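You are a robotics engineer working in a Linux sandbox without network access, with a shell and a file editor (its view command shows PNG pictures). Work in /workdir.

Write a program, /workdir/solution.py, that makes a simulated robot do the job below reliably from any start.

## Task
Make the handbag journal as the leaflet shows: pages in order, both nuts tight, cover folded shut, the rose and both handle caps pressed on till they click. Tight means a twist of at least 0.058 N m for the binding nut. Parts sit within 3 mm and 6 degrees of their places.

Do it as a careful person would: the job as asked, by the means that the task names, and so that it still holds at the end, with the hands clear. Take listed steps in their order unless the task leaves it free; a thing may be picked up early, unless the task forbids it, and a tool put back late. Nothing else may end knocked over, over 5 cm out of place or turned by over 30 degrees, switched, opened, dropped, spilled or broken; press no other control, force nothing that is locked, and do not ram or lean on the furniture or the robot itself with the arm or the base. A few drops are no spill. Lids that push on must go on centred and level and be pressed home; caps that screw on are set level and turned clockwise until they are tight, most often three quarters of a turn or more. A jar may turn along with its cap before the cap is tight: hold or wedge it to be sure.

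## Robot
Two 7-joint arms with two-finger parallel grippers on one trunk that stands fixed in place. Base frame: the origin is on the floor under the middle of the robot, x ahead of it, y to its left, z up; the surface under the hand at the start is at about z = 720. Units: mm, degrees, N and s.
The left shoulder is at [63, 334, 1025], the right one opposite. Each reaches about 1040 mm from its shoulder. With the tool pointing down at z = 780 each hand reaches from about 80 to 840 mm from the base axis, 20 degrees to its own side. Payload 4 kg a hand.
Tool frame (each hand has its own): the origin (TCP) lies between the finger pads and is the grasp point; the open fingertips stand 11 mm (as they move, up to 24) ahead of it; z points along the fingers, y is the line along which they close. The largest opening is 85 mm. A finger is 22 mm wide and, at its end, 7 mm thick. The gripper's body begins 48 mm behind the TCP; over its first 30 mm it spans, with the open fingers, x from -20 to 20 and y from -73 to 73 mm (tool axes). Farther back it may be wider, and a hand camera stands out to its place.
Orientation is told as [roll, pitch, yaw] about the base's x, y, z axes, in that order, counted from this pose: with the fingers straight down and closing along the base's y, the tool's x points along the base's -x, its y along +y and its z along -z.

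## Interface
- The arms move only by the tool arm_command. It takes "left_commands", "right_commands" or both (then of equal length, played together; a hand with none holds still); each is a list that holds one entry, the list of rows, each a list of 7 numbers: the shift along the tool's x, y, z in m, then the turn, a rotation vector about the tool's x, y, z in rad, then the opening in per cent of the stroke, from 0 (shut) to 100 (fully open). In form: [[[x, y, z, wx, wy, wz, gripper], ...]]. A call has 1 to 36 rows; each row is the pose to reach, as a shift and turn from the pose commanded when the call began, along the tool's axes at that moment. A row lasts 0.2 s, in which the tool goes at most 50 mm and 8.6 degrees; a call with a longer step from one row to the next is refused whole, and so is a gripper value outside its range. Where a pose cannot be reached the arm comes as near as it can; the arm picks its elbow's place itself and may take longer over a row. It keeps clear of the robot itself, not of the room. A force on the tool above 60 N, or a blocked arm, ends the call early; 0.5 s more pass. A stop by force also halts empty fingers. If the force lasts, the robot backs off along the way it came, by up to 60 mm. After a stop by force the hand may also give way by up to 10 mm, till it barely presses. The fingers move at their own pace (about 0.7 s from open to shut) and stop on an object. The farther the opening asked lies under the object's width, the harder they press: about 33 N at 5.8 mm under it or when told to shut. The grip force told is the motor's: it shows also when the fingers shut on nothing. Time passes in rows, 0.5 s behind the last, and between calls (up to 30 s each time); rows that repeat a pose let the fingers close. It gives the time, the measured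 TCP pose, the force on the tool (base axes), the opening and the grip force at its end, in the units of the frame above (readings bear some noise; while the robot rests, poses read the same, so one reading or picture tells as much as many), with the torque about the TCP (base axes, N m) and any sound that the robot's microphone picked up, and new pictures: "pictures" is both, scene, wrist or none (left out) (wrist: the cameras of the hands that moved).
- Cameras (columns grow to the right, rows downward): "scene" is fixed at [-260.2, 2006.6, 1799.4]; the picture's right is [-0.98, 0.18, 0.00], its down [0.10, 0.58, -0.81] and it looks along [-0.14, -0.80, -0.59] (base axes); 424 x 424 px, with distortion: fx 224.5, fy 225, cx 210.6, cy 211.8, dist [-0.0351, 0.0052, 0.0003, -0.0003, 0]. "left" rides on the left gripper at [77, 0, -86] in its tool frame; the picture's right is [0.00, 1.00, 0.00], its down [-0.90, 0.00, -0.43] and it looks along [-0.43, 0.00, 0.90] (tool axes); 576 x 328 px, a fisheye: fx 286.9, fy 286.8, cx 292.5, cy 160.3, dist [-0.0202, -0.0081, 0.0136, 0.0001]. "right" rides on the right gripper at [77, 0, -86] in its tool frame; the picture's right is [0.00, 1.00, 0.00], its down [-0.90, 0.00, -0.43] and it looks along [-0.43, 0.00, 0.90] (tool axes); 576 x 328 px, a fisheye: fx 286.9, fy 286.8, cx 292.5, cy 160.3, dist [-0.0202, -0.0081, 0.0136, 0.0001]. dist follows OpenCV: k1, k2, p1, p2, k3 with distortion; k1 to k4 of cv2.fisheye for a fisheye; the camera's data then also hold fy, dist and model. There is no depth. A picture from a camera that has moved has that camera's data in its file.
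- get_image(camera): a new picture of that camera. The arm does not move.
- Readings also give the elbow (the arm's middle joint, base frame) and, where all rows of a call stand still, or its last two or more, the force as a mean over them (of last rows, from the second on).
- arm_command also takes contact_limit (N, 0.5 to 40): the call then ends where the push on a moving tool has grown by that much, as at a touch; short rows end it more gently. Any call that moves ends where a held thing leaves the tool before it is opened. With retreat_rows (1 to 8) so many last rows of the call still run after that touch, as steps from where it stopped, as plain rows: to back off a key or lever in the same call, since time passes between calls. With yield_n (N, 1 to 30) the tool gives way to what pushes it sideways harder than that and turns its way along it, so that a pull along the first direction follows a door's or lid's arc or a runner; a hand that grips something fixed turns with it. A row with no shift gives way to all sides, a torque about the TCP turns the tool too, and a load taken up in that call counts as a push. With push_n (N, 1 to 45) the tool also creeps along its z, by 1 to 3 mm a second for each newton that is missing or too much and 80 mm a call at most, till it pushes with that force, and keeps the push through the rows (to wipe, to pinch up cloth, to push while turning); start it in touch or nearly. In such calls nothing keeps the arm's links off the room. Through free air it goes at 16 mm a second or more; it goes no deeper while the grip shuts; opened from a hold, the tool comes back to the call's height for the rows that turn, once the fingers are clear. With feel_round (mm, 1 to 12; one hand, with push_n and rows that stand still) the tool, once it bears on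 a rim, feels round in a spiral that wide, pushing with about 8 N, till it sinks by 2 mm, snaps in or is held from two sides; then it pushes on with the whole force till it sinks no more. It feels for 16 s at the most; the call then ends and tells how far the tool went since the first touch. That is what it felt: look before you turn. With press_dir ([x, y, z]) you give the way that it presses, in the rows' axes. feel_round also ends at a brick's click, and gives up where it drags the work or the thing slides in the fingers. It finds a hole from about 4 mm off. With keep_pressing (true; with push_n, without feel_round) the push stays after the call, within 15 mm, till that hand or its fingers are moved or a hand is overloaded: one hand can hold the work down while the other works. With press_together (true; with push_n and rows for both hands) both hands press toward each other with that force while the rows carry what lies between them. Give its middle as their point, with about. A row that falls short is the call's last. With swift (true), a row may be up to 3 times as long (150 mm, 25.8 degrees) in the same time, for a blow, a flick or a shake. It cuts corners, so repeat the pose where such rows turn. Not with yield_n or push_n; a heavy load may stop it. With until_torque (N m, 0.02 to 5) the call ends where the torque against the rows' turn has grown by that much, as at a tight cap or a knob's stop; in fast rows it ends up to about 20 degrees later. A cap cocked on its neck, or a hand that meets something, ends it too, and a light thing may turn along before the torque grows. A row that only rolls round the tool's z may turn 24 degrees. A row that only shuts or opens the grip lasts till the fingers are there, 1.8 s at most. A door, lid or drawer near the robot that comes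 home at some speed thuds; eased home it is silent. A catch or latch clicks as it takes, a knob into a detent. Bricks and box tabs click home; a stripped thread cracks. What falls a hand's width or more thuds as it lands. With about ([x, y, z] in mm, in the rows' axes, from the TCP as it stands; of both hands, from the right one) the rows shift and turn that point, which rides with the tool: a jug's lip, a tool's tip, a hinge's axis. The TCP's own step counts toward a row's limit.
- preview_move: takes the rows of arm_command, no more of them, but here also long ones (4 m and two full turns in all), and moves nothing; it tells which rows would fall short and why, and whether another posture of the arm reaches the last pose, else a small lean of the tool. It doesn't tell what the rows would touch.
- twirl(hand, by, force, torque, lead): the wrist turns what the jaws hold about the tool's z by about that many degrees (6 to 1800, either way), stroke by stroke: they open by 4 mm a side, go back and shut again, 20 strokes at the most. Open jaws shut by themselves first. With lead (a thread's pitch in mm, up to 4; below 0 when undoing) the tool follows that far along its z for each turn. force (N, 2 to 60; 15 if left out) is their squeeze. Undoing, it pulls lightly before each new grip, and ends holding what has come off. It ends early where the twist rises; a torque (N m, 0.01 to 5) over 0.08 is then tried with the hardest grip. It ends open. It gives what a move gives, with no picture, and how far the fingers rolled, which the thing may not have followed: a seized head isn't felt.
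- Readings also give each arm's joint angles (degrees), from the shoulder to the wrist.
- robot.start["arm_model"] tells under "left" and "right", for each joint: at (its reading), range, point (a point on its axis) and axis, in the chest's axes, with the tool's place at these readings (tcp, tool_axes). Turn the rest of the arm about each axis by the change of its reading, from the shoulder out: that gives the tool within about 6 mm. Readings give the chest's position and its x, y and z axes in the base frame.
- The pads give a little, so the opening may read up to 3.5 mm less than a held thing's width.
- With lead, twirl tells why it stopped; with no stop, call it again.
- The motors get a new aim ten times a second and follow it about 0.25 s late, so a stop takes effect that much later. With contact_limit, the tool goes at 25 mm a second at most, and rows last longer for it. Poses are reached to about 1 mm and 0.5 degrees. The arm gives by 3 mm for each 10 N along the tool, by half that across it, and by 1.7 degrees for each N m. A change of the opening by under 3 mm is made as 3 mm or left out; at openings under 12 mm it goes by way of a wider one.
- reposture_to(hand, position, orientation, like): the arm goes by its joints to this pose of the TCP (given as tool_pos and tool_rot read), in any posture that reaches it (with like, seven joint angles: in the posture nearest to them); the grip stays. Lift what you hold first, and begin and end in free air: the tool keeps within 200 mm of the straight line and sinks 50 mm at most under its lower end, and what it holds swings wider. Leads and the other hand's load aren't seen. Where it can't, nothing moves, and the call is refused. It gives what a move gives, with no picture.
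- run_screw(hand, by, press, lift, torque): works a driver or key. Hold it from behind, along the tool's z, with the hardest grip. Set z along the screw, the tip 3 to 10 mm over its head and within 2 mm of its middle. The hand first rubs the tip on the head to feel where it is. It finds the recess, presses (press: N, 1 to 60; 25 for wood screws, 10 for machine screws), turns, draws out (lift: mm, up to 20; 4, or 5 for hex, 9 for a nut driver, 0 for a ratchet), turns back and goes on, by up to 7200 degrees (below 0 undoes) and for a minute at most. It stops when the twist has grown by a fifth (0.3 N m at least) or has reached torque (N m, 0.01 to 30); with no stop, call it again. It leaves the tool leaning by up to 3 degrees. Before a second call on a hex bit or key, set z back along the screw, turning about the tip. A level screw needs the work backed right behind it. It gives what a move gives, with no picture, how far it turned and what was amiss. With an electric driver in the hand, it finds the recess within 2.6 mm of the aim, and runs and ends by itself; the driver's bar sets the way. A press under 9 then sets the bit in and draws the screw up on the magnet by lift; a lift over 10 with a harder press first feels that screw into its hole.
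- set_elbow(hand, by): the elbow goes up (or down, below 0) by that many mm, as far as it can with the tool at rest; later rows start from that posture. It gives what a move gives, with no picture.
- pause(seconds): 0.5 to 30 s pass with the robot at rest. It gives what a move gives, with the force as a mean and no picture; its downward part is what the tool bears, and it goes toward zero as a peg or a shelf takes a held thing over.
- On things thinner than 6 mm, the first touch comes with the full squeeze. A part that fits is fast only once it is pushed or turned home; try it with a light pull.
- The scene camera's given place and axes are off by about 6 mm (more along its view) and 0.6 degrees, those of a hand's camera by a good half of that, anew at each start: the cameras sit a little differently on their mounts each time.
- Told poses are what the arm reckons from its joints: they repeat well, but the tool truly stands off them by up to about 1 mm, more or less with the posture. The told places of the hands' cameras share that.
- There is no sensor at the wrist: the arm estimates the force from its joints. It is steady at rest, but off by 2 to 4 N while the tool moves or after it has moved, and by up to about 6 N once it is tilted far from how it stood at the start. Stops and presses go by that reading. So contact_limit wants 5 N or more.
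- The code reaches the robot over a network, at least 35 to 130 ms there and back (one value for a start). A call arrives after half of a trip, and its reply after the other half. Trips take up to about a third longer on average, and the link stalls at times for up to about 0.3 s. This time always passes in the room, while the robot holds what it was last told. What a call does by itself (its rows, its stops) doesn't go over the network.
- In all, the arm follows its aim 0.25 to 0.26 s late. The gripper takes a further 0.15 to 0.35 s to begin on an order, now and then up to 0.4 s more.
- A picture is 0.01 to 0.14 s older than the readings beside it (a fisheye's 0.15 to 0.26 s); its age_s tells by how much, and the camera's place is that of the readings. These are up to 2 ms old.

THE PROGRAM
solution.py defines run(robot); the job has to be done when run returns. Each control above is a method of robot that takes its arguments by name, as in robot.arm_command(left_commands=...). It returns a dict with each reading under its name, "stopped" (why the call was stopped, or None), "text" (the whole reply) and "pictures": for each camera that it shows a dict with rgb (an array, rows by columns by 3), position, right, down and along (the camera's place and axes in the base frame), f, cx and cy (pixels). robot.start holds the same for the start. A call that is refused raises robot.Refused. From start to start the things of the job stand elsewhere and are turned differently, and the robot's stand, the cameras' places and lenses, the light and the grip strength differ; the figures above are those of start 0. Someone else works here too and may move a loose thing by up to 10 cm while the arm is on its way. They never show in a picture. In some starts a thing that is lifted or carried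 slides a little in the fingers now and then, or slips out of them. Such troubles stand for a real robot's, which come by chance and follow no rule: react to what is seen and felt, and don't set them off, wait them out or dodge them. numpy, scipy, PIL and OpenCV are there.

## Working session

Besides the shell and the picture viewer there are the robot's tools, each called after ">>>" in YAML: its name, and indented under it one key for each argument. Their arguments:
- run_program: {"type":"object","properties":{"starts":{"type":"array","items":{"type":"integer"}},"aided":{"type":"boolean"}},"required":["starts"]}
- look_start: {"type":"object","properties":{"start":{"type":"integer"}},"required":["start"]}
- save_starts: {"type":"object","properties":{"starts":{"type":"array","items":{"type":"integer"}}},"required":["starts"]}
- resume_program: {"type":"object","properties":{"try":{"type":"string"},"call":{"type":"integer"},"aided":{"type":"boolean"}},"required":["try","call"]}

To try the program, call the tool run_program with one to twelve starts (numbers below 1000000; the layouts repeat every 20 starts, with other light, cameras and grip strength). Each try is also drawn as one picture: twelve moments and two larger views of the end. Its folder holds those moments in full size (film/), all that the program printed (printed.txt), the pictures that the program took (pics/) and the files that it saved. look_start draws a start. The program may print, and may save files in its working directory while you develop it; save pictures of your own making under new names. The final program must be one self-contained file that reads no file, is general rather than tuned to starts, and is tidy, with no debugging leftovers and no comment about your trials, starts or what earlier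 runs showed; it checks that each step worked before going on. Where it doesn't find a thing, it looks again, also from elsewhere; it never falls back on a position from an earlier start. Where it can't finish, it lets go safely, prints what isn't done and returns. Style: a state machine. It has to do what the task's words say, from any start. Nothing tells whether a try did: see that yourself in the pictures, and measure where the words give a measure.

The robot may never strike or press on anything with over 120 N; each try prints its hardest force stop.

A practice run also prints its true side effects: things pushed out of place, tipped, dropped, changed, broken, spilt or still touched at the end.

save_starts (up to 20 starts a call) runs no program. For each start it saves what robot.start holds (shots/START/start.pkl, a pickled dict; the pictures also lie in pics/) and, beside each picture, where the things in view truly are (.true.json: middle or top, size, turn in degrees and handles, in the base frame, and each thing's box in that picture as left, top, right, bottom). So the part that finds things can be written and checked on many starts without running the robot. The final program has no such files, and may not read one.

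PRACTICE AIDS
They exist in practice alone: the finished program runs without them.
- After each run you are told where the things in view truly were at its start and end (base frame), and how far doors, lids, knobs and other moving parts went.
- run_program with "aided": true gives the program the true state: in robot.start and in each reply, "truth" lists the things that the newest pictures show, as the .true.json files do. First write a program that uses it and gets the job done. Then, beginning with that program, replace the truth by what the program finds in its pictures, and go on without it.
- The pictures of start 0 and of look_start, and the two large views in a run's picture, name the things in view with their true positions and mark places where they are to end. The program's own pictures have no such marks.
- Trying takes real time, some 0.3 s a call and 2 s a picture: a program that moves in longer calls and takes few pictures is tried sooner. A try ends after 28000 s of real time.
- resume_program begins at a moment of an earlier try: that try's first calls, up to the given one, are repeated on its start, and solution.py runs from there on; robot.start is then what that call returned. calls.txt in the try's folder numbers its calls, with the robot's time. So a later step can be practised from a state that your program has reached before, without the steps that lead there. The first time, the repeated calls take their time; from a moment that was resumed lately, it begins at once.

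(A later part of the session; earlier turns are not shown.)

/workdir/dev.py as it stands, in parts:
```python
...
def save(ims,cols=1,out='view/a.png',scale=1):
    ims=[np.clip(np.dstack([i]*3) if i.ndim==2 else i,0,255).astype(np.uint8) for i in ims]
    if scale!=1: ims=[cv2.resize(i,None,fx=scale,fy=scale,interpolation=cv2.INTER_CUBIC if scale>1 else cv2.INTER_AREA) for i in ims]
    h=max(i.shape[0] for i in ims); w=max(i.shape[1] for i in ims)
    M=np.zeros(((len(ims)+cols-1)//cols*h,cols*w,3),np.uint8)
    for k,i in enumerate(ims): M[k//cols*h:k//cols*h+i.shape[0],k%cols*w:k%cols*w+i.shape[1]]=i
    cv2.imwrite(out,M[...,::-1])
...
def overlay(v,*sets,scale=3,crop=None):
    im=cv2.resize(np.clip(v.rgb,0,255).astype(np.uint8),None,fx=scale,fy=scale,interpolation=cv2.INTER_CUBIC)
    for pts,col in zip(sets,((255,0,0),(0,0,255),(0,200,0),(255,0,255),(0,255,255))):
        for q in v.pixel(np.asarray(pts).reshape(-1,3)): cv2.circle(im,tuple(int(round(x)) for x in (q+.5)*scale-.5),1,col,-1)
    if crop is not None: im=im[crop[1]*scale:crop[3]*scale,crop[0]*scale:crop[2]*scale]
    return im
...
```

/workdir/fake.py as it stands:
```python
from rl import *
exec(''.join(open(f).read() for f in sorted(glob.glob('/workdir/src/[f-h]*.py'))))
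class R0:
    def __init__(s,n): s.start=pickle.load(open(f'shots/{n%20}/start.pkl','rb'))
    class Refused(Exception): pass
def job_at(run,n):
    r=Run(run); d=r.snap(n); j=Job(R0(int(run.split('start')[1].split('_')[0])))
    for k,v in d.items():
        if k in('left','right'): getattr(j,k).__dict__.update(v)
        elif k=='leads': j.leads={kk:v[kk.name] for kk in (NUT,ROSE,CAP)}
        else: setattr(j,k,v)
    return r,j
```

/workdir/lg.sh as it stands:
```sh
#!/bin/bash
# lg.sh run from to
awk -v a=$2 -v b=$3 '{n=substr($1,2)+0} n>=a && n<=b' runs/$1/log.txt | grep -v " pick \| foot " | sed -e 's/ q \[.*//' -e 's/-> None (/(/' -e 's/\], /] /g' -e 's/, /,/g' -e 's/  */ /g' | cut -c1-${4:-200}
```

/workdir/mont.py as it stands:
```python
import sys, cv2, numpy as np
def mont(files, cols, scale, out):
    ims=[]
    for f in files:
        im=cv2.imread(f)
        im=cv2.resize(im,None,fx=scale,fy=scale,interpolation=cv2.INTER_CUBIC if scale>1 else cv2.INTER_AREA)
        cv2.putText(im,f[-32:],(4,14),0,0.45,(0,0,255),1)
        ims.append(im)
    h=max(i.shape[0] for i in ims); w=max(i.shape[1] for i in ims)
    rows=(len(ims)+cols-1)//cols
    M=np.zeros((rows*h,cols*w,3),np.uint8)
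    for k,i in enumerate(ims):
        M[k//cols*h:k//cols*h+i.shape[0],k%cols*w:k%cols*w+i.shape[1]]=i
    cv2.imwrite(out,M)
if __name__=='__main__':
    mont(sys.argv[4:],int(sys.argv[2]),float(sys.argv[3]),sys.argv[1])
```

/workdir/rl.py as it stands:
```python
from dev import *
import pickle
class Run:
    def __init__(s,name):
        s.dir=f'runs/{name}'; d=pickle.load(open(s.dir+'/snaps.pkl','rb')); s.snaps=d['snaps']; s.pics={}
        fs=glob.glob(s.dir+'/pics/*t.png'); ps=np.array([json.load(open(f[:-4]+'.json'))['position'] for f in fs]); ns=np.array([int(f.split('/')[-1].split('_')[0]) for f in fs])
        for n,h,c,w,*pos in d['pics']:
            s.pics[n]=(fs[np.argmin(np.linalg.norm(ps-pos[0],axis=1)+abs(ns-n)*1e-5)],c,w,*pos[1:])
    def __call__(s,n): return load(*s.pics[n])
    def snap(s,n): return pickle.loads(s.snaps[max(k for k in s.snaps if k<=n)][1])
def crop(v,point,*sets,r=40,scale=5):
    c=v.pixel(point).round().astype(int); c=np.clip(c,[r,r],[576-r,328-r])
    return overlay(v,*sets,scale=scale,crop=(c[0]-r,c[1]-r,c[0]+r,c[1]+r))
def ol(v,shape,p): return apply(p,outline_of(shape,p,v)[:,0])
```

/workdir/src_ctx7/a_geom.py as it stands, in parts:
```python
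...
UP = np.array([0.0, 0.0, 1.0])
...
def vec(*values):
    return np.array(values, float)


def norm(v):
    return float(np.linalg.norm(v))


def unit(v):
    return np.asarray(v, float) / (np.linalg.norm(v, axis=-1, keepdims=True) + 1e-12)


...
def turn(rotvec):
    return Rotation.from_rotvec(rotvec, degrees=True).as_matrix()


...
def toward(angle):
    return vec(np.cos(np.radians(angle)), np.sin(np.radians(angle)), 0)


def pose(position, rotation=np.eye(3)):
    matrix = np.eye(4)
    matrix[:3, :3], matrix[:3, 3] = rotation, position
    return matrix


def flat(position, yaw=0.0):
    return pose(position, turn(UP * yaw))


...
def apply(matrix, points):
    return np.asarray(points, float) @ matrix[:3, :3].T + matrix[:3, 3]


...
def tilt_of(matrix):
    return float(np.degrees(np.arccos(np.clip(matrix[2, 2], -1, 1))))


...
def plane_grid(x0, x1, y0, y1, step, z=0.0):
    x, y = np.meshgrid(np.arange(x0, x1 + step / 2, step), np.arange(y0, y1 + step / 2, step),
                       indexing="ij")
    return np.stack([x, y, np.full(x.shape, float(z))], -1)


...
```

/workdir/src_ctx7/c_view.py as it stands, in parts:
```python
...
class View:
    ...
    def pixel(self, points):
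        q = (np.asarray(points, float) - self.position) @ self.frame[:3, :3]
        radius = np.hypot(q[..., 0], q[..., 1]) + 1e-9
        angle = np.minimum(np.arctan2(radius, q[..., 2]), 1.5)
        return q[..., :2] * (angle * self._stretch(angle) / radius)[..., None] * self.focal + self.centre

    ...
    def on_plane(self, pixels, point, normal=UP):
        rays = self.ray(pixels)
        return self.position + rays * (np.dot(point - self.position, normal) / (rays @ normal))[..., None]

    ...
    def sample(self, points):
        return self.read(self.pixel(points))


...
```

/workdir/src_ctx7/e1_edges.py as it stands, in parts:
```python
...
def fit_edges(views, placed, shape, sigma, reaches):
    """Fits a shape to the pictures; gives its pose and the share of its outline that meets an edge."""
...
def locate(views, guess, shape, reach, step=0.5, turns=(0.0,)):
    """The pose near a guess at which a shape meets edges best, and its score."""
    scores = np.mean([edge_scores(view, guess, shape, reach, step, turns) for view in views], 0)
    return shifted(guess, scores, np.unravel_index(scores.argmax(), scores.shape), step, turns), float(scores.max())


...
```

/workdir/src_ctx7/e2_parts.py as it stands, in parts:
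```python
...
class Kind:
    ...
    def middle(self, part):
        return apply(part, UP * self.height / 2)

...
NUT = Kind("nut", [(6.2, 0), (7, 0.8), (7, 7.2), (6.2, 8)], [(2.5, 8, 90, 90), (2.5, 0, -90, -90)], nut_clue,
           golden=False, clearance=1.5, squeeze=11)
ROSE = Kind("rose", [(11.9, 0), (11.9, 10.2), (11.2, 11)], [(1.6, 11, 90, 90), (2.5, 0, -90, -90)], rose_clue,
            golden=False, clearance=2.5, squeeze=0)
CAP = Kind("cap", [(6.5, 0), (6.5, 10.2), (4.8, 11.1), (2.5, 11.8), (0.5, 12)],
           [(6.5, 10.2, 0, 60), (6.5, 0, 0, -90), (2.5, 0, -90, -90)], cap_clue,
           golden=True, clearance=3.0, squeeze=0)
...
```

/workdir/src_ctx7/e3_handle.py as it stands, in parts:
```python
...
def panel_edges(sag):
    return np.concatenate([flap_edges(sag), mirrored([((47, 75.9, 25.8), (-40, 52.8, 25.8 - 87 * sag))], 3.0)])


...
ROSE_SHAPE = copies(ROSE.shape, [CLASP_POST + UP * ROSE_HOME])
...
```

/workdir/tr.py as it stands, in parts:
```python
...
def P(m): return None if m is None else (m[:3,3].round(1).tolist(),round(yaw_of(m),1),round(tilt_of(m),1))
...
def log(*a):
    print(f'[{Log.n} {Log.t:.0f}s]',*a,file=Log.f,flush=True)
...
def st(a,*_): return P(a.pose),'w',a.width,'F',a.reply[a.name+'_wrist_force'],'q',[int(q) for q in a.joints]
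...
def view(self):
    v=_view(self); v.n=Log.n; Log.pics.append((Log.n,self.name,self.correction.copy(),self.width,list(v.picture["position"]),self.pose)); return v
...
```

```bash
cd /workdir && ./lg.sh 026_start18 294 443 150 | grep -v "locate\|leads\|fit_edges"; echo; ./lg.sh 026_start11 280 450 150 | grep -v "locate\|leads\|fit_edges\|grip"
```

```text
[294 592s] == PRESS_CAPS real 1923
[306 620s] fit_part ['V303','V306'] cap [515.7,-370.2,732.0] -> [([513.6,-374.0,725.6] -3.8,93.1),0.47]
[312 635s] fit_part ['V303','V306','V309','V312'] cap [515.7,-370.2,732.0] -> [([513.7,-374.0,726.0] -3.6,95.2),0.41]
[317 651s] right touch ([514.2,-360.0,760.1] 87.2,154.0) ([514.2,-360.0,746.1] 87.2,154.0) -> True ([514.3,-361.8,748.1] 87.3,154.2) w 29.2 F [1.2,0.2
[319 653s] right grip 0 ([514.6,-360.4,750.2] 87.3,154.1) w 12.0 F [1.5,0.7,-0.9]
[323 661s] right touch ([514.8,-344.2,743.8] 102.3,137.9) -> True ([515.5,-342.5,750.9] 102.2,138.3) w 12.0 F [-1.2,2.0,3.0]
[324 662s] right grip 26.0 ([515.4,-342.5,750.9] 102.2,138.3) w 26.0 F [-1.6,3.4,0.5]
[331 674s] fit_part ['V328','V331'] cap [511.82,-327.74,732.0] -> [([511.9,-326.8,726.4] 0.0,0.0),0.56]
[336 682s] right touch ([508.3,-328.8,768.0] 30.0,180.0) ([508.3,-328.8,754.0] 30.0,180.0) -> False ([508.5,-328.8,754.2] 29.9,179.8) w 29.6 F [-0.3,-
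[337 683s] right grip 0 ([508.4,-328.8,754.1] 29.9,179.8) w 12.8 F [0.0,-0.8,0.1]
[339 688s] fit_held V339 cap ([581.1,-47.6,784.9] -159.9,0.1) -> ([580.9,-47.6,784.9] -159.9,0.1)
[339 688s] fit_bag V339 ([645.8,-8.6,734.5] 94.9,0.0) -> ([648.3,-8.7,734.5] 95.3,0.0)
[341 692s] right touch ([580.3,-50.2,778.8] 20.2,179.8) ([580.3,-50.2,767.3] 20.2,179.8) -> True ([580.7,-50.3,778.2] 20.5,179.7) w 12.8 F [-0.8,1.2,0
[342 707s] ! arm_command the right tool went since the first touch: [-9.9,2.7,-10.5]|stopped in row 10 (right hand): it sank and bears again,or is hel
[342 707s] right push 9 ([570.9,-47.3,767.7] 20.4,178.9) w 12.4 F [0.3,1.0,-0.7]
[343 710s] right push 3 ([571.1,-47.2,767.5] 20.3,178.8) w 12.4 F [-1.3,0.1,3.8]
[344 712s] right push 12 ([571.8,-47.0,767.1] 20.3,178.4) w 12.4 F [-3.1,-1.1,12.7]
[345 715s] right push 19 ([572.5,-46.8,767.0] 20.2,178.2) w 12.4 F [-4.6,-1.8,18.8]
[346 717s] right push 25 ([573.3,-46.5,767.0] 20.2,177.9) w 12.4 F [-5.6,-2.1,24.5]
[347 719s] right push 3 ([573.4,-46.3,767.3] 20.4,178.5) w 12.4 F [2.8,2.0,3.5]
[348 721s] right grip 18.4 ([573.2,-46.3,767.4] 20.4,178.5) w 18.5 F [0.9,1.0,-1.7]
[354 728s] right touch ([580.0,-50.2,784.5] 20.3,180.0) ([580.0,-50.2,770.5] 20.3,180.0) -> False ([580.0,-50.3,770.8] 20.4,179.8) w 0.0 F [0.6,-0.8,-
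[355 729s] XX Trouble the cap did not click
[356 731s] right grip 6.0 ([579.6,-50.4,795.7] 19.9,179.8) w 6.1 F [1.1,-2.4,-1.2]
[357 733s] == PRESS_CAPS real 2271
[368 762s] fit_part ['V365','V368'] cap [581.63,-64.42,732.0] -> [([583.1,-61.1,735.8] 7.0,41.6),0.37]
[374 779s] fit_part ['V365','V368','V371','V374'] cap [581.63,-64.42,732.0] -> [([584.3,-60.9,734.2] 1.0,21.7),0.28]
[386 797s] fit_part ['V383','V386'] cap [578.28,-83.76,732.0] -> [([587.7,-73.0,762.6] 0.0,0.0),0.18]
[392 808s] fit_part ['V389','V392'] cap [625.56,-324.8,732.0] -> [([621.1,-326.3,729.0] -140.2,92.3),0.36]
[398 826s] fit_part ['V389','V392','V395','V398'] cap [625.56,-324.8,732.0] -> [([631.7,-326.5,728.6] -155.8,92.2),0.32]
[410 848s] fit_part ['V407','V410'] cap [713.08,-53.48,732.0] -> [([710.0,-45.3,753.7] 0.0,0.0),0.19]
[416 861s] fit_part ['V413','V416'] cap [557.9,-247.64,732.0] -> [([554.5,-239.3,729.9] -0.5,98.7),0.38]
[422 879s] fit_part ['V413','V416','V419','V422'] cap [557.9,-247.64,732.0] -> [([554.3,-239.3,728.3] -1.3,87.7),0.33]
[425 888s] XX Trouble the cap is not where it was
[426 889s] right grip 35.2 ([554.0,-253.5,782.5] -91.2,154.3) w 35.3 F [-1.3,0.9,-1.6]
[427 891s] == PRESS_CAPS real 2399
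[432 900s] fit_part ['V429','V432'] cap [556.64,-248.2,732.0] -> [([554.8,-249.7,730.0] -1.9,85.0),0.49]
[438 917s] fit_part ['V429','V432','V435','V438'] cap [556.64,-248.2,732.0] -> [([554.7,-249.6,728.6] 1.5,90.7),0.35]
[441 924s] XX Trouble the cap is not where it was
[442 924s] ! get_image taken
[443 924s] ! get_image taken

[280 563s] == PRESS_CAPS real 1779
[292 593s] fit_part ['V289','V292'] cap [313.66,-390.4,732.0] -> [([319.6,-391.8,725.7] 82.5,86.7),0.38]
[298 608s] fit_part ['V289','V292','V295','V298'] cap [313.66,-390.4,732.0] -> [([314.6,-391.7,720.2] 0.0,0.0),0.27]
[304 621s] fit_part ['V301','V304'] cap [489.56,-218.67,732.0] -> [([488.7,-223.6,731.4] 0.7,82.4),0.28]
[310 639s] fit_part ['V301','V304','V307','V310'] cap [489.56,-218.67,732.0] -> [([488.2,-217.8,723.9] 0.0,0.0),0.23]
[319 656s] fit_part ['V316','V319'] cap [627.14,-102.31,732.0] -> [([623.7,-95.2,754.9] -110.7,92.7),0.24]
[325 673s] fit_part ['V316','V319','V322','V325'] cap [627.14,-102.31,732.0] -> [([624.2,-94.5,757.2] 75.9,85.3),0.15]
[331 684s] fit_part ['V328','V331'] cap [624.03,-173.27,732.0] -> [([621.7,-161.4,757.0] 0.0,0.0),0.22]
[337 695s] fit_part ['V334','V337'] cap [612.06,-370.87,732.0] -> [([611.0,-367.8,731.1] 1.1,87.7),0.38]
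[343 709s] fit_part ['V334','V337','V340','V343'] cap [612.06,-370.87,732.0] -> [([611.6,-368.4,729.2] 1.9,89.1),0.32]
[349 721s] fit_part ['V346','V349'] cap [541.64,-456.37,732.0] -> [([536.2,-457.5,736.0] 175.1,93.0),0.36]
[355 738s] fit_part ['V346','V349','V352','V355'] cap [541.64,-456.37,732.0] -> [([547.1,-456.5,731.3] 93.0,90.5),0.33]
[361 750s] fit_part ['V358','V361'] cap [470.02,-380.49,732.0] -> [([467.9,-372.4,731.1] 2.2,85.8),0.49]
[367 767s] fit_part ['V358','V361','V364','V367'] cap [470.02,-380.49,732.0] -> [([467.7,-372.5,729.5] 0.2,84.7),0.34]
[370 778s] XX Trouble the cap is not where it was
[372 781s] == PRESS_CAPS real 1986
[377 790s] fit_part ['V374','V377'] cap [471.69,-380.41,732.0] -> [([468.5,-382.8,730.9] -0.2,85.2),0.46]
[383 807s] fit_part ['V374','V377','V380','V383'] cap [471.69,-380.41,732.0] -> [([468.3,-377.5,723.5] 0.0,0.0),0.26]
[395 840s] fit_part ['V392','V395'] cap [314.1,-390.92,732.0] -> [([319.8,-391.8,725.4] -18.3,86.3),0.38]
[401 858s] fit_part ['V392','V395','V398','V401'] cap [314.1,-390.92,732.0] -> [([319.8,-392.0,725.4] 79.4,86.5),0.38]
[406 869s] right touch ([320.1,-391.9,760.5] 3.9,160.0) ([320.1,-391.9,746.5] 3.9,160.0) -> False ([320.2,-391.7,746.5] 3.6,160.0) w 28.8 F [1.0,0.7,-
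[411 878s] right touch ([367.1,-406.6,747.6] 48.5,170.0) -> True ([367.0,-406.7,753.8] 48.4,169.8) w 12.8 F [-0.3,0.0,-0.6]
[419 891s] fit_part ['V416','V419'] cap [365.92,-407.74,732.0] -> [([369.7,-403.1,730.6] -36.3,85.8),0.51]
[425 909s] fit_part ['V416','V419','V422','V425'] cap [365.92,-407.74,732.0] -> [([369.9,-403.3,731.6] -36.9,86.3),0.45]
[430 923s] right touch ([362.0,-412.7,766.8] -130.3,160.0) ([362.0,-412.7,752.8] -130.3,160.0) -> False ([361.4,-411.7,753.0] -130.2,160.3) w 28.8 F [
[435 936s] right touch ([399.1,-431.6,742.3] 80.0,138.1) -> True ([399.2,-432.0,751.3] 79.7,138.1) w 12.8 F [0.8,-0.8,-1.0]
[443 948s] fit_part ['V440','V443'] cap [400.61,-420.07,732.0] -> [([400.9,-419.2,725.2] 0.0,0.0),0.56]
[448 958s] right touch ([398.2,-422.1,766.6] 45.0,180.0) ([398.2,-422.1,752.6] 45.0,180.0) -> False ([398.1,-422.4,752.2] 44.7,179.7) w 28.8 F [1.3,-0
```

```bash
cd /workdir
cat > t.py <<'EOF'
from fake import *
a=Run('026_start18'); b=Run('026_start11'); c=Run('026_start30'); d=Run('026_start21')
ims=[]
for r,ns,p in ((a,(303,306,309,312),(513.7,-368,726.5)),(b,(289,292,295,298),(314,-392,726.5)),(a,(429,432,435,438),(555,-245,730)),(a,(365,368,371,374),(583,-61,738)),(c,(427,430,433,436),(380,55,738)),(d,(169,172,175,178),(524,463,733))):
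    for n in ns: ims.append(crop(r(n),vec(*p),r=30,scale=3))
save(ims,8)
EOF
python t.py
```

```text
(no output)
```

View /workdir/view/a.png

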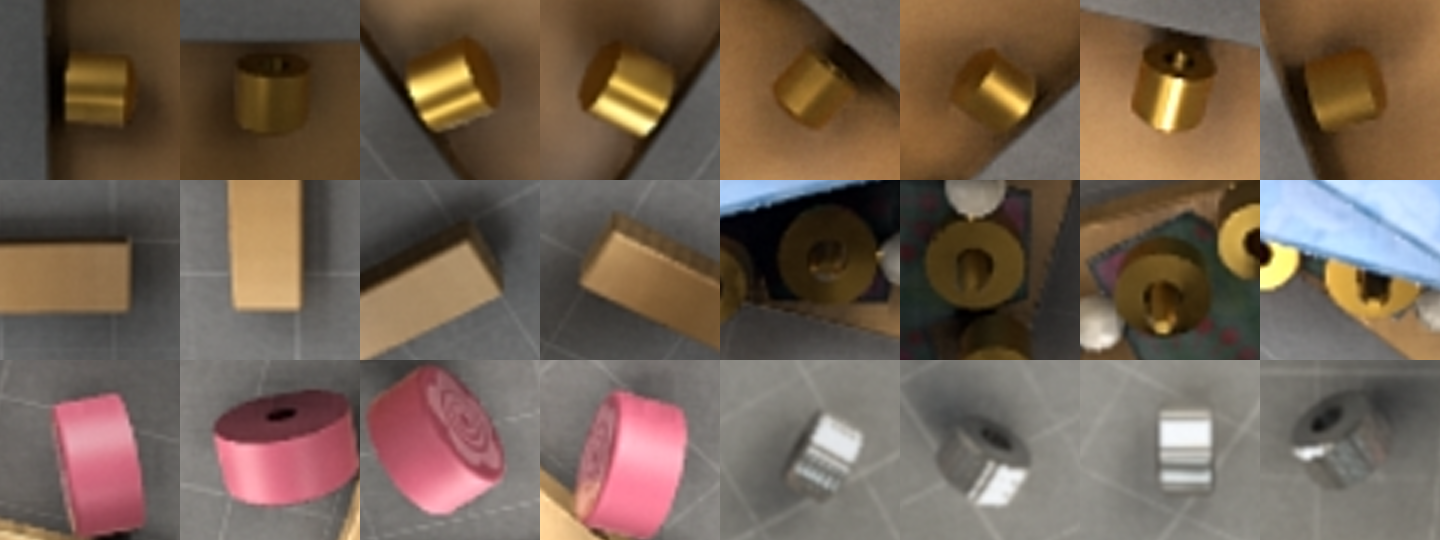

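```bash
cd /workdir && cat > t.py <<'EOF'
from fake import *
r,j=job_at('026_start18',294)
v=r(339); 
bag=flat((648.3,-8.7,734.5),95.3); old=flat((645.8,-8.6,734.5),94.9)
def pts(b): return np.concatenate([apply(b,panel_edges(0)[:,0]),ol(v,ROSE_SHAPE,b),ol(v,ear_shape,b)])
ims=[overlay(v,pts(bag),ol(v,CAP.shape,flat((580.9,-47.6,784.9))),scale=3,crop=(160,60,480,270))]
ims.append(overlay(r(329 if 329 in r.pics else 328),scale=1)[:10,:10])
save(ims[:1],1)
print([n for n in sorted(r.pics) if 260<n<365])
EOF
python t.py; ./lg.sh 026_start18 247 294 170 | grep -v "locate\|leads\|fit_edges\|grip"
```

```text
[263, 269, 270, 272, 275, 278, 283, 285, 296, 297, 298, 299, 300, 301, 303, 306, 309, 312, 315, 328, 331, 334, 339, 358, 359, 360, 361, 362, 363]
[247 491s] left push 3 ([651.9,-20.2,789.9] 89.9,179.2) w 23.5 F [2.6,-6.4,2.2]
[252 501s] == LAY_HANDLE real 1661
[254 506s] fit_bag V254 ([650.3,3.9,734.5] 90.1,0.0) -> ([646.0,-10.1,734.5] 94.8,0.0)
[254 506s] fit_handle ['V254'] ([648.8,-44.0,737.5] 94.8,0.0) -> None
[255 510s] spot_handle V255 -> [([700.8,-306.4,736.0] -44.0,0.0),0.83]
[255 510s] fit_handle ['V255'] ([700.8,-306.4,736.0] -44.0,0.0) -> ([700.7,-305.6,731.5] -43.8,4.6)
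[257 517s] fit_handle ['V257','V255'] ([700.7,-305.6,731.5] -43.8,4.6) -> ([700.8,-305.7,730.9] -43.9,5.3)
[259 522s] right touch ([626.2,-244.8,772.8] -125.9,174.7) ([626.2,-244.8,756.8] -125.9,174.7) -> False ([626.0,-244.5,758.6] -126.0,174.9) w 28.3 F [-1.1,-1.0,3.8]
[263 531s] fit_handle ['V263'] ([648.4,-44.1,761.2] 94.7,0.2) -> ([648.0,-44.1,761.0] 94.9,0.2)
[265 534s] right touch ([665.6,-139.7,774.9] 12.5,179.5) ([665.6,-139.7,759.9] 12.5,179.5) -> False ([665.8,-139.5,760.1] 12.6,179.5) w 9.7 F [-1.5,0.8,-0.3]
[267 537s] == LAY_HANDLE real 1719
[269 542s] fit_bag V269 ([646.0,-10.1,734.5] 94.8,0.0) -> ([646.5,-10.1,734.5] 94.6,0.0)
[269 542s] fit_handle ['V269'] ([649.2,-44.0,737.5] 94.6,0.0) -> ([649.2,-44.5,743.9] 94.6,8.4)
[269 542s] == PRESS_CAPS real 1724
[275 554s] fit_part ['V272','V275'] cap [539.6,-217.39,732.0] -> [([541.2,-216.8,725.7] 0.0,0.0),0.56]
[280 566s] right touch ([541.9,-215.5,767.2] 60.0,174.0) ([541.9,-215.5,753.2] 60.0,174.0) -> False ([542.4,-215.6,753.2] 59.9,173.8) w 29.2 F [0.4,-0.3,-0.4]
[283 572s] fit_held V283 cap ([716.7,-38.9,784.2] 170.0,0.3) -> ([716.7,-39.4,784.2] 170.0,0.3)
[283 572s] fit_bag V283 ([646.5,-10.1,734.5] 94.6,0.0) -> None
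[285 575s] fit_bag V285 ([646.5,-10.1,734.5] 94.6,0.0) -> ([645.8,-8.6,734.5] 94.9,0.0)
[288 580s] right touch ([718.0,-36.9,779.1] -10.2,173.8) ([718.0,-36.9,767.6] -10.2,173.8) -> True ([718.3,-36.6,770.0] -10.0,173.7) w 12.8 F [-1.8,-1.9,3.1]
[289 582s] right push 12 ([719.1,-36.5,769.7] -10.0,173.5) w 12.8 F [-4.2,-3.0,11.2]
[290 585s] right push 19 ([720.4,-36.1,769.3] -10.0,173.3) w 12.8 F [-6.2,-4.0,18.2]
[291 587s] ! arm_command heard: snap
[291 587s] right push 25 ([721.2,-35.7,766.8] -10.0,172.9) w 12.8 F [-8.8,-4.2,24.9]
[292 589s] right push 3 ([721.1,-35.6,767.0] -9.9,173.2) w 12.8 F [1.5,0.4,3.0]
[294 592s] == PRESS_CAPS real 1923
```

View /workdir/view/a.png

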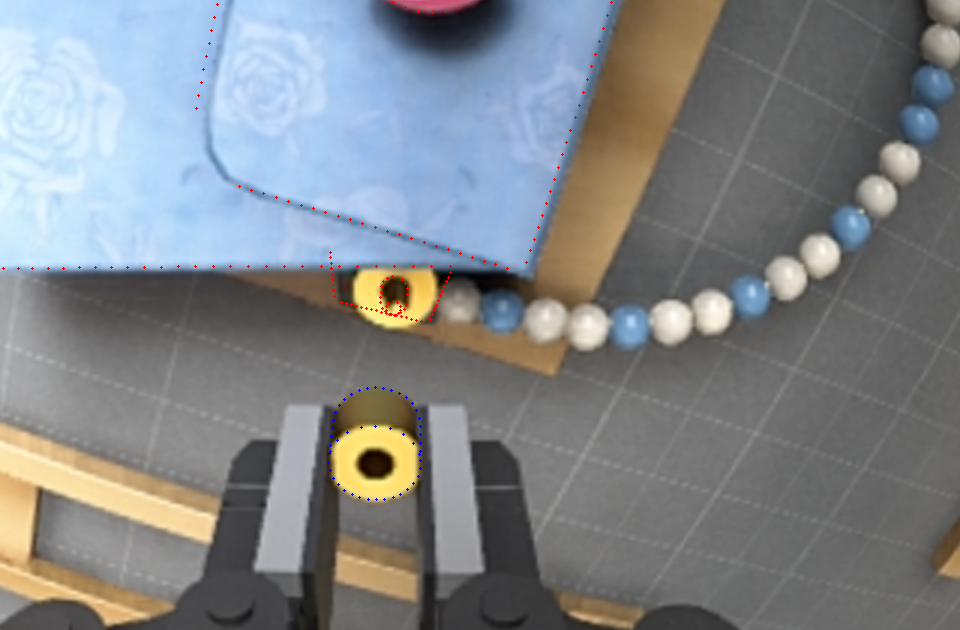

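```bash
cd /workdir && ./lg.sh 026_start37 327 362 150 | grep -v "close_panel\|get_image\|leads"; ./lg.sh 026_start18 192 227 150 | grep "corner\|locate\|touch"; ls runs/026_start{37,18,39}/peek*right* ; python mont.py view/a.png 3 0.75 $(ls runs/026_start37/peek*right* | sed -n '2,3p') $(ls runs/026_start39/peek*right* | sed -n '2p') $(ls runs/026_start18/peek*right* | sed -n '2,3p') $(ls runs/026_start11/peek*right* | sed -n '2p')
```

```text
[327 745s] left push 14 ([607.4,58.2,778.3] 0.8,130.6) w 0.0 F [-5.2,3.9,13.7]
[327 745s] == FOLD_FLAP real 2538
[338 766s] right touch ([576.2,-12.5,772.6] 1.1,131.0) -> True ([575.9,-12.7,794.7] 1.0,131.0) w 0.0 F [-0.2,0.5,2.0]
[339 767s] right push 7 ([575.9,-12.6,794.0] 1.1,130.8) w 0.0 F [-1.0,-0.1,7.3]
[339 767s] corner right -> [-14.05,32.32,40.43]
[339 767s] corner right -> [-14.05,32.32,40.43]
[340 772s] right push 9 [0.36,-21.95,-0.0] ([576.4,-33.0,785.3] 1.1,130.8) w 0.0 F [-0.9,-1.0,8.3]
[342 772s] corner right -> [-34.45,32.16,31.73]
[343 774s] locate ['V343'] ([607.7,17.6,734.8] 91.1,0.0) -> [([613.2,22.1,734.8] 91.1,0.0),0.16]
[343 774s] XX Trouble the flap does not lie shut over the clasp post
[344 775s] right grip 6.0 ([576.5,-36.0,782.5] 1.0,119.9) w 5.9 F [-2.0,0.6,2.4]
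[345 777s] == FOLD_FLAP real 2679
[355 797s] right touch ([576.2,-12.5,772.6] 1.1,131.0) -> True ([576.0,-11.9,780.1] 1.3,131.3) w 0.0 F [-1.2,-0.5,2.2]
[356 798s] right push 7 ([575.9,-11.9,780.0] 1.4,131.1) w 0.0 F [-1.8,-1.8,7.2]
[356 798s] corner right -> [-13.45,32.38,26.35]
[356 798s] corner right -> [-13.45,32.38,26.35]
[357 804s] right push 9 [0.37,-22.55,-0.0] ([575.5,-27.5,780.8] 1.6,130.7) w 0.0 F [0.3,5.6,8.2]
[359 804s] corner right -> [-28.9,33.09,27.26]
[360 805s] locate ['V360'] ([607.7,17.6,734.8] 91.1,0.0) -> [([610.2,16.6,734.8] 91.1,0.0),0.34]
[361 807s] right push 12 ([575.7,-31.5,779.1] 1.0,119.7) w 0.0 F [-1.1,3.1,12.2]
[362 809s] == PRESS_ROSE real 2813
[203 404s] right touch ([612.5,-24.8,772.2] -0.5,131.0) -> True ([612.9,-24.3,794.3] -0.3,131.2) w 0.0 F [0.3,0.4,0.1]
[204 405s] corner right -> [-13.13,31.68,40.28]
[204 405s] corner right -> [-13.13,31.68,40.28]
[207 410s] corner right -> [-32.57,31.95,31.93]
[208 412s] locate ['V208'] ([644.7,4.4,734.5] 89.5,0.0) -> [([652.2,9.4,734.5] 89.5,0.0),0.21]
[220 435s] right touch ([612.5,-24.8,772.2] -0.5,131.0) -> True ([613.1,-24.4,793.9] -0.4,130.9) w 0.0 F [0.4,-1.0,0.5]
[221 437s] corner right -> [-13.33,31.54,39.86]
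[221 437s] corner right -> [-13.33,31.54,39.86]
[224 442s] corner right -> [-28.87,32.06,27.02]
[225 443s] locate ['V225'] ([644.7,4.4,734.5] 89.5,0.0) -> [([649.2,2.4,734.5] 89.5,0.0),0.43]
runs/026_start18/peek_190_close_panel_right.jpg
runs/026_start18/peek_206_close_panel_right.jpg
runs/026_start18/peek_223_close_panel_right.jpg
runs/026_start18/peek_442_quit_right.jpg
runs/026_start37/peek_325_close_panel_right.jpg
runs/026_start37/peek_341_close_panel_right.jpg
runs/026_start37/peek_358_close_panel_right.jpg
runs/026_start39/peek_301_close_panel_right.jpg
runs/026_start39/peek_317_close_panel_right.jpg
```

View /workdir/view/a.png

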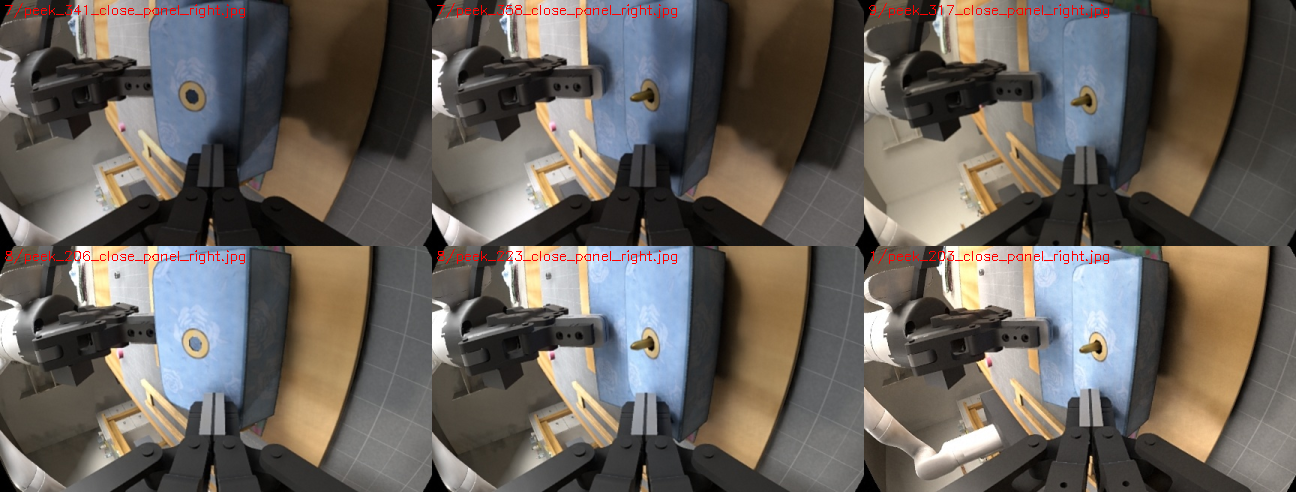

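```bash
cd /workdir; for s in 11 18 23 29 30 37 39; do echo $s $(grep -A12 "== FOLD_FLAP" runs/026_start$s/log.txt | grep "corner right" | sed 's/.*-> //' | uniq | tr -d ' ') '|' $(grep "corner left" runs/026_start$s/log.txt | sed 's/.*-> //' | uniq | tr -d ' '); done
```

```text
11 [-13.2,31.72,25.47] [-27.6,32.21,26.54] | [20.76,-0.54,29.81] [26.75,-0.69,25.11]
18 [-13.13,31.68,40.28] [-32.57,31.95,31.93] [-13.33,31.54,39.86] [-28.87,32.06,27.02] | [20.07,-0.33,30.36] [28.42,-1.35,25.23]
23 [-13.31,31.44,26.5] [-28.34,32.31,27.43] | [21.34,-0.99,29.74] [26.75,-0.23,25.54]
29 [-14.79,31.61,39.36] [-32.69,32.72,28.06] | [20.6,-0.36,29.91] [27.54,-0.61,25.38]
30 [-13.93,31.48,25.98] [-30.73,32.2,27.26] | [20.31,0.33,30.06] [27.31,-0.2,25.58]
37 [-14.05,32.32,40.43] [-34.45,32.16,31.73] [-13.45,32.38,26.35] [-28.9,33.09,27.26] | [21.07,0.6,29.35] [26.06,-0.15,25.25]
39 [-14.09,32.15,26.74] [-30.48,33.41,27.92] | [18.98,-0.17,30.06] [27.52,0.1,25.63]
```

```bash
cd /workdir && cat > parts_db.py <<'EOF'
from fake import *
import ast
KINDS={'nut':NUT,'rose':ROSE,'cap':CAP}
def cases(pattern):
    out=[]
    for d in sorted(glob.glob('runs/'+pattern)):
        name=d.split('/')[-1]
        if not os.path.exists(d+'/snaps.pkl'): continue
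        rows={}
        for l in open(d+'/log.txt'):
            m=re.search(r"fit_part (\[.*?\]) (\w+) (\[.*?\]) -> (.*)",l)
            if m:
                ns=[int(v[1:]) for v in ast.literal_eval(m[1])]; res=ast.literal_eval(m[4])
                rows[ns[0]]=(name,m[2],ns,vec(*ast.literal_eval(m[3])),res)
        out+=rows.values()
    return out
import os
@functools.lru_cache(None)
def run_of(name): return Run(name)
EOF
cat > t.py <<'EOF'
from parts_db import *
C=cases('02[56]*'); print(len(C),Counter(c[1] for c in C))
ims=[]
for kind in ('cap','rose'):
  for name,k,ns,p,res in C:
    if k==kind and (res[0][2]<5 or res[0][2]>170) and res[1]>0.4:
        r=run_of(name); top=vec(*res[0][0])+UP*(KINDS[k].height if res[0][2]<5 else 0)
        im=np.concatenate([crop(r(n),top,r=16 if k=='cap' else 24,scale=3 if k=='cap' else 2) for n in ns[:2]],1)
        cv2.putText(im,f'{name[2]}_{name[9:]}:{ns[0]}',(0,10),0,0.4,(255,0,0)); ims.append(im)
print(len(ims)); save(ims,7)
EOF
python t.py
```

```text
107 Counter({'cap': 41, 'rose': 40, 'nut': 26})
62
```

View /workdir/view/a.png

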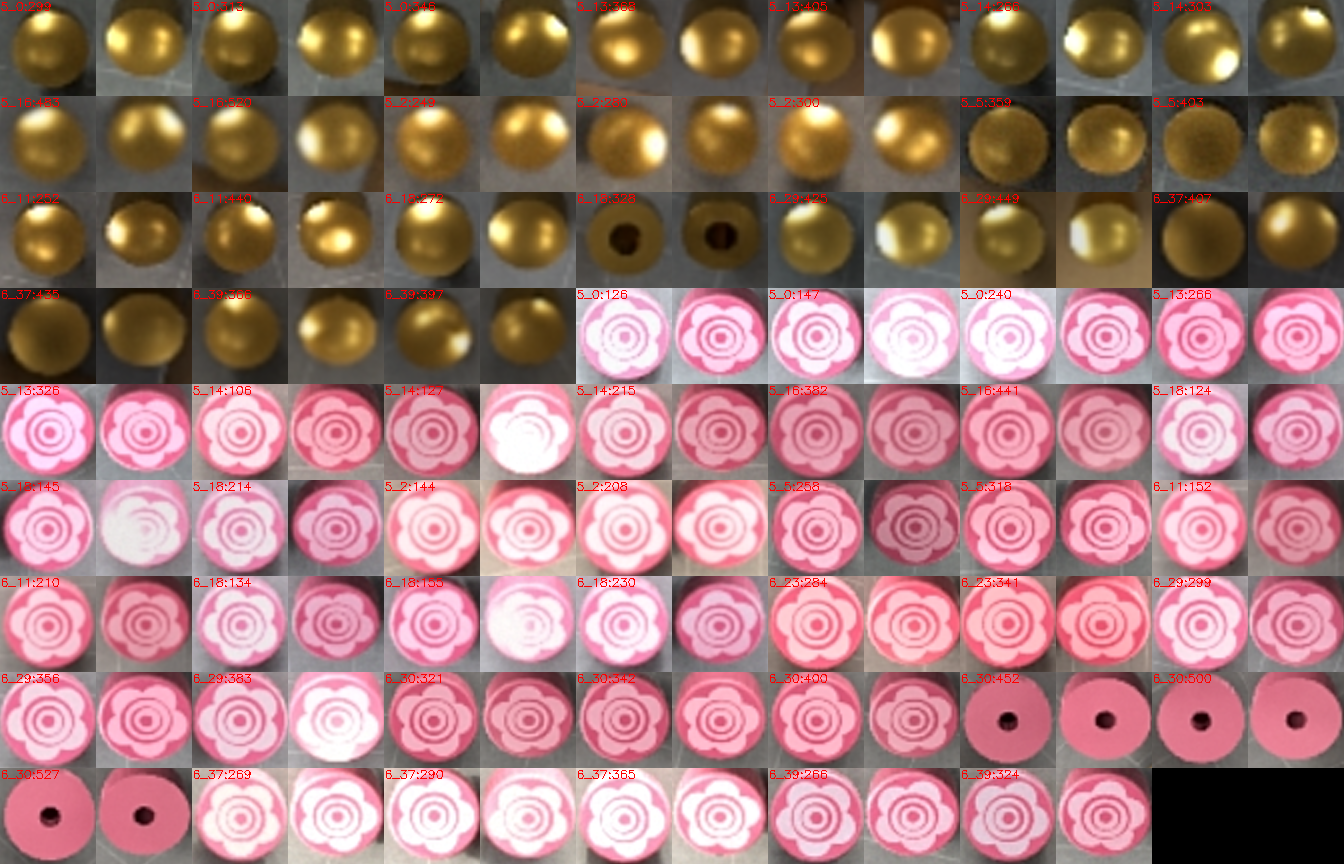

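```bash
cd /workdir && cat > t.py <<'EOF'
from parts_db import *
C=cases('02[56]*')
def col(v,p,r=4):
    c,_=v.sample(p+plane_grid(-r,r,-r,r,1)@v.frame[:3,:3].T); return c.reshape(-1,3)
def pink(c): return c@np.float32([1,-1.5,0.5])/(c.sum(-1)+60)
for kind in ('cap','nut','rose'):
  good=[]
  for name,k,ns,p,res in C:
    if k!=kind: continue
    r=run_of(name); K=KINDS[k]; (pos,yaw,tilt),sc=res
    if tilt<5 and sc>0.44:
        m=vec(*pos)+UP*K.height/2
        good+= [[np.median(f(col(r(n),m))) for f in (goldness,pink,warmth)] for n in ns[:2]]
    else:
        m=r(ns[0]).on_plane(r(ns[0]).pixel(p),vec(*pos))
        print(name,k,ns[0],res,np.array([np.median(f(col(r(ns[0]),m))) for f in (goldness,pink,warmth)]))
  print(kind,np.percentile(good,[0,10,50,90,100],axis=0).T)
EOF
python t.py
```

```text
025_start13 cap 405 [([320.8, -277.9, 725.6], 0.0, 0.0), 0.41] [0.36 0.02 0.29]
026_start11 cap 289 [([314.6, -391.7, 720.2], 0.0, 0.0), 0.27] [0.37 0.03 0.3 ]
026_start11 cap 301 [([488.2, -217.8, 723.9], 0.0, 0.0), 0.23] [0.19 0.04 0.2 ]
026_start11 cap 316 [([624.2, -94.5, 757.2], 75.9, 85.3), 0.15] [0.18 0.03 0.18]
026_start11 cap 328 [([621.7, -161.4, 757.0], 0.0, 0.0), 0.22] [0.18 0.03 0.18]
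026_start11 cap 334 [([611.6, -368.4, 729.2], 1.9, 89.1), 0.32] [0.19 0.03 0.19]
026_start11 cap 346 [([547.1, -456.5, 731.3], 93.0, 90.5), 0.33] [0.21 0.04 0.21]
026_start11 cap 358 [([467.7, -372.5, 729.5], 0.2, 84.7), 0.34] [0.2  0.04 0.2 ]
026_start11 cap 374 [([468.3, -377.5, 723.5], 0.0, 0.0), 0.26] [0.2  0.04 0.2 ]
026_start11 cap 392 [([319.8, -392.0, 725.4], 79.4, 86.5), 0.38] [0.37 0.03 0.3 ]
026_start11 cap 416 [([369.9, -403.3, 731.6], -36.9, 86.3), 0.45] [0.37 0.02 0.3 ]
026_start18 cap 303 [([513.7, -374.0, 726.0], -3.6, 95.2), 0.41] [0.35 0.01 0.28]
026_start18 cap 365 [([584.3, -60.9, 734.2], 1.0, 21.7), 0.28] [0.3  0.02 0.24]
026_start18 cap 383 [([587.7, -73.0, 762.6], 0.0, 0.0), 0.18] [0.18 0.03 0.18]
026_start18 cap 389 [([631.7, -326.5, 728.6], -155.8, 92.2), 0.32] [0.21 0.04 0.21]
026_start18 cap 407 [([710.0, -45.3, 753.7], 0.0, 0.0), 0.19] [0.16 0.03 0.16]
026_start18 cap 413 [([554.3, -239.3, 728.3], -1.3, 87.7), 0.33] [0.19 0.03 0.19]
026_start18 cap 429 [([554.7, -249.6, 728.6], 1.5, 90.7), 0.35] [0.17 0.03 0.17]
cap [[ 0.32  0.34  0.36  0.38  0.38]
 [-0.02 -0.02  0.01  0.02  0.03]
 [ 0.24  0.26  0.28  0.3   0.31]]
025_start13 nut 132 [([504.5, 470.8, 720.6], 0.0, 0.0), 0.26] [ 0.01 -0.01  0.  ]
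025_start16 nut 138 [([384.4, -270.1, 727.2], 0.0, 0.0), 0.29] [0.03 0.   0.03]
025_start16 nut 153 [([516.7, -87.8, 727.7], 0.0, 0.0), 0.35] [ 0.03 -0.    0.03]
025_start16 nut 182 [([355.6, 356.0, 755.5], 0.0, 0.0), 0.15] [0.06 0.02 0.07]
025_start16 nut 197 [([517.8, -87.7, 728.1], 0.0, 0.0), 0.39] [ 0.14 -0.    0.12]
025_start16 nut 229 [([353.2, 351.3, 724.3], -3.9, 39.7), 0.43] [0.04 0.01 0.04]
026_start21 nut 169 [([527.3, 457.7, 732.0], 30.8, 88.7), 0.39] [ 0.02 -0.    0.02]
nut [[ 0.    0.01  0.02  0.04  0.06]
 [-0.01 -0.01 -0.    0.01  0.02]
 [-0.    0.01  0.02  0.04  0.08]]
026_start30 rose 427 [([375.6, 57.5, 738.0], 27.0, 91.6), 0.44] [-0.07  0.22  0.16]
026_start30 rose 452 [([384.8, 84.5, 737.2], 179.7, 179.0), 0.68] [-0.08  0.22  0.16]
026_start30 rose 476 [([388.7, 127.2, 738.4], -47.7, 93.6), 0.47] [-0.07  0.21  0.16]
026_start30 rose 500 [([387.2, 159.9, 736.9], 179.9, 179.1), 0.69] [-0.08  0.22  0.16]
026_start30 rose 527 [([399.4, 132.9, 737.2], 180.0, 179.1), 0.69] [-0.08  0.23  0.16]
rose [[-0.09 -0.08 -0.05 -0.02 -0.01]
 [ 0.01  0.04  0.12  0.17  0.18]
 [ 0.    0.02  0.07  0.11  0.13]]
```

```bash
cd /workdir && cat > t.py <<'EOF'
from parts_db import *
C=[c for c in cases('02[56]*') if (c[0],c[2][0]) in {('026_start11',289),('026_start11',392),('026_start11',416),('026_start18',303),('026_start30',427),('026_start30',476),('026_start21',169),('025_start16',229)}]
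ST=[(0,0)]+[(90,d) for d in range(0,360,15)]+[(t,d) for t in (22,42) for d in range(0,360,30)]
def hole(view,centre,frame):
    cells=plane_grid(-5,5,-5,5,0.5); rad=np.linalg.norm(cells,axis=2)
    L=np.log(view.sample(centre+cells@frame.T)[0].sum(2)+30)
    return np.median(L[(rad>3.3)&(rad<5)])-np.percentile(L[rad<2.5],25)
ims=[]
for name,k,ns,p,res in C:
    r=run_of(name); K=KINDS[k]; views=[r(n) for n in ns]; px=views[0].pixel(p); t=time.time()
    def match(st,m,reach): return locate(views,pose(m,turn(toward(st[1]+90)*st[0]))@pose(-UP*K.height/2),K.shape,reach)
    fits=[match(st,views[0].on_plane(px,UP*z),6) for z in np.arange(724,770,3.) for st in [(0,0)]+[(90,d) for d in (0,45,90,135)]]
    part=max(fits,key=lambda f:f[1])[0]
    fits=sorted([match(st,K.middle(part)+UP*dz,3) for st in ST for dz in (-2,0,2)],key=lambda f:-f[1])
    part=fits[0][0]
    part,met=fit_edges(views,part,K.shape,(5,5,3,5,5,5),(1.2,.8))
    sc=locate(views,part,K.shape,.5)[1]
    print(name,ns[0],k,P(part),round(fits[0][1],2),round(sc,2),round(met,2),'flat',round(max(f[1] for f in fits if tilt_of(f[0])<1),2),round(time.time()-t,1))
    for end,z in ((-1,0),(1,K.height)):
        c=apply(part,UP*z); print('    ',end,[(round(float(end*part[:3,2]@unit(v.position-c)),2),round(float(hole(v,c,part[:3,:3])),2)) for v in views if end*part[:3,2]@unit(v.position-c)>0.1])
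    ims+=[crop(v,K.middle(part),ol(v,K.shape,part),r=21 if K is not ROSE else 28,scale=4 if K is not ROSE else 3) for v in views]
save(ims,8)
EOF
python t.py
```

```text
025_start16 229 nut ([353.21, 351.27, 724.27], -2.43, 39.68) 0.39 0.42 0.91 flat 0.21 2.0
     -1 []
     1 [(0.61, 1.44), (0.81, 1.3), (0.31, 0.38), (0.84, 1.89)]
026_start11 289 cap ([319.83, -391.72, 725.26], 79.43, 86.28) 0.32 0.37 0.91 flat 0.27 2.2
     -1 [(0.11, 0.19), (0.45, 0.52)]
     1 [(0.33, 0.19), (0.12, 0.02)]
026_start11 392 cap ([319.83, -391.96, 725.41], 80.94, 86.63) 0.34 0.39 0.95 flat 0.24 2.2
     -1 [(0.33, 0.58)]
     1 [(0.43, 0.16)]
026_start11 416 cap ([369.93, -403.3, 731.58], -36.84, 86.35) 0.39 0.45 0.95 flat 0.31 2.2
     -1 [(0.37, 0.75)]
     1 [(0.46, 0.23)]
026_start18 303 cap ([514.15, -363.76, 725.17], -3.59, 85.9) 0.37 0.4 0.88 flat 0.29 2.4
     -1 [(0.34, 0.04)]
     1 [(0.27, 0.22), (0.27, 0.1)]
026_start21 169 nut ([523.3, 464.65, 732.21], 30.47, 90.88) 0.37 0.39 0.83 flat 0.17 2.1
     -1 [(0.16, 0.26), (0.41, 0.6)]
     1 [(0.46, 0.77)]
026_start30 427 rose ([375.59, 57.35, 737.94], 26.86, 90.97) 0.41 0.45 0.82 flat 0.17 3.0
     -1 [(0.32, 0.02), (0.15, 0.02)]
     1 [(0.42, 1.29)]
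026_start30 476 rose ([388.74, 127.17, 738.38], -47.72, 93.64) 0.41 0.47 0.87 flat 0.18 3.0
     -1 [(0.28, -0.01), (0.48, 0.05)]
     1 [(0.37, 0.6)]
```

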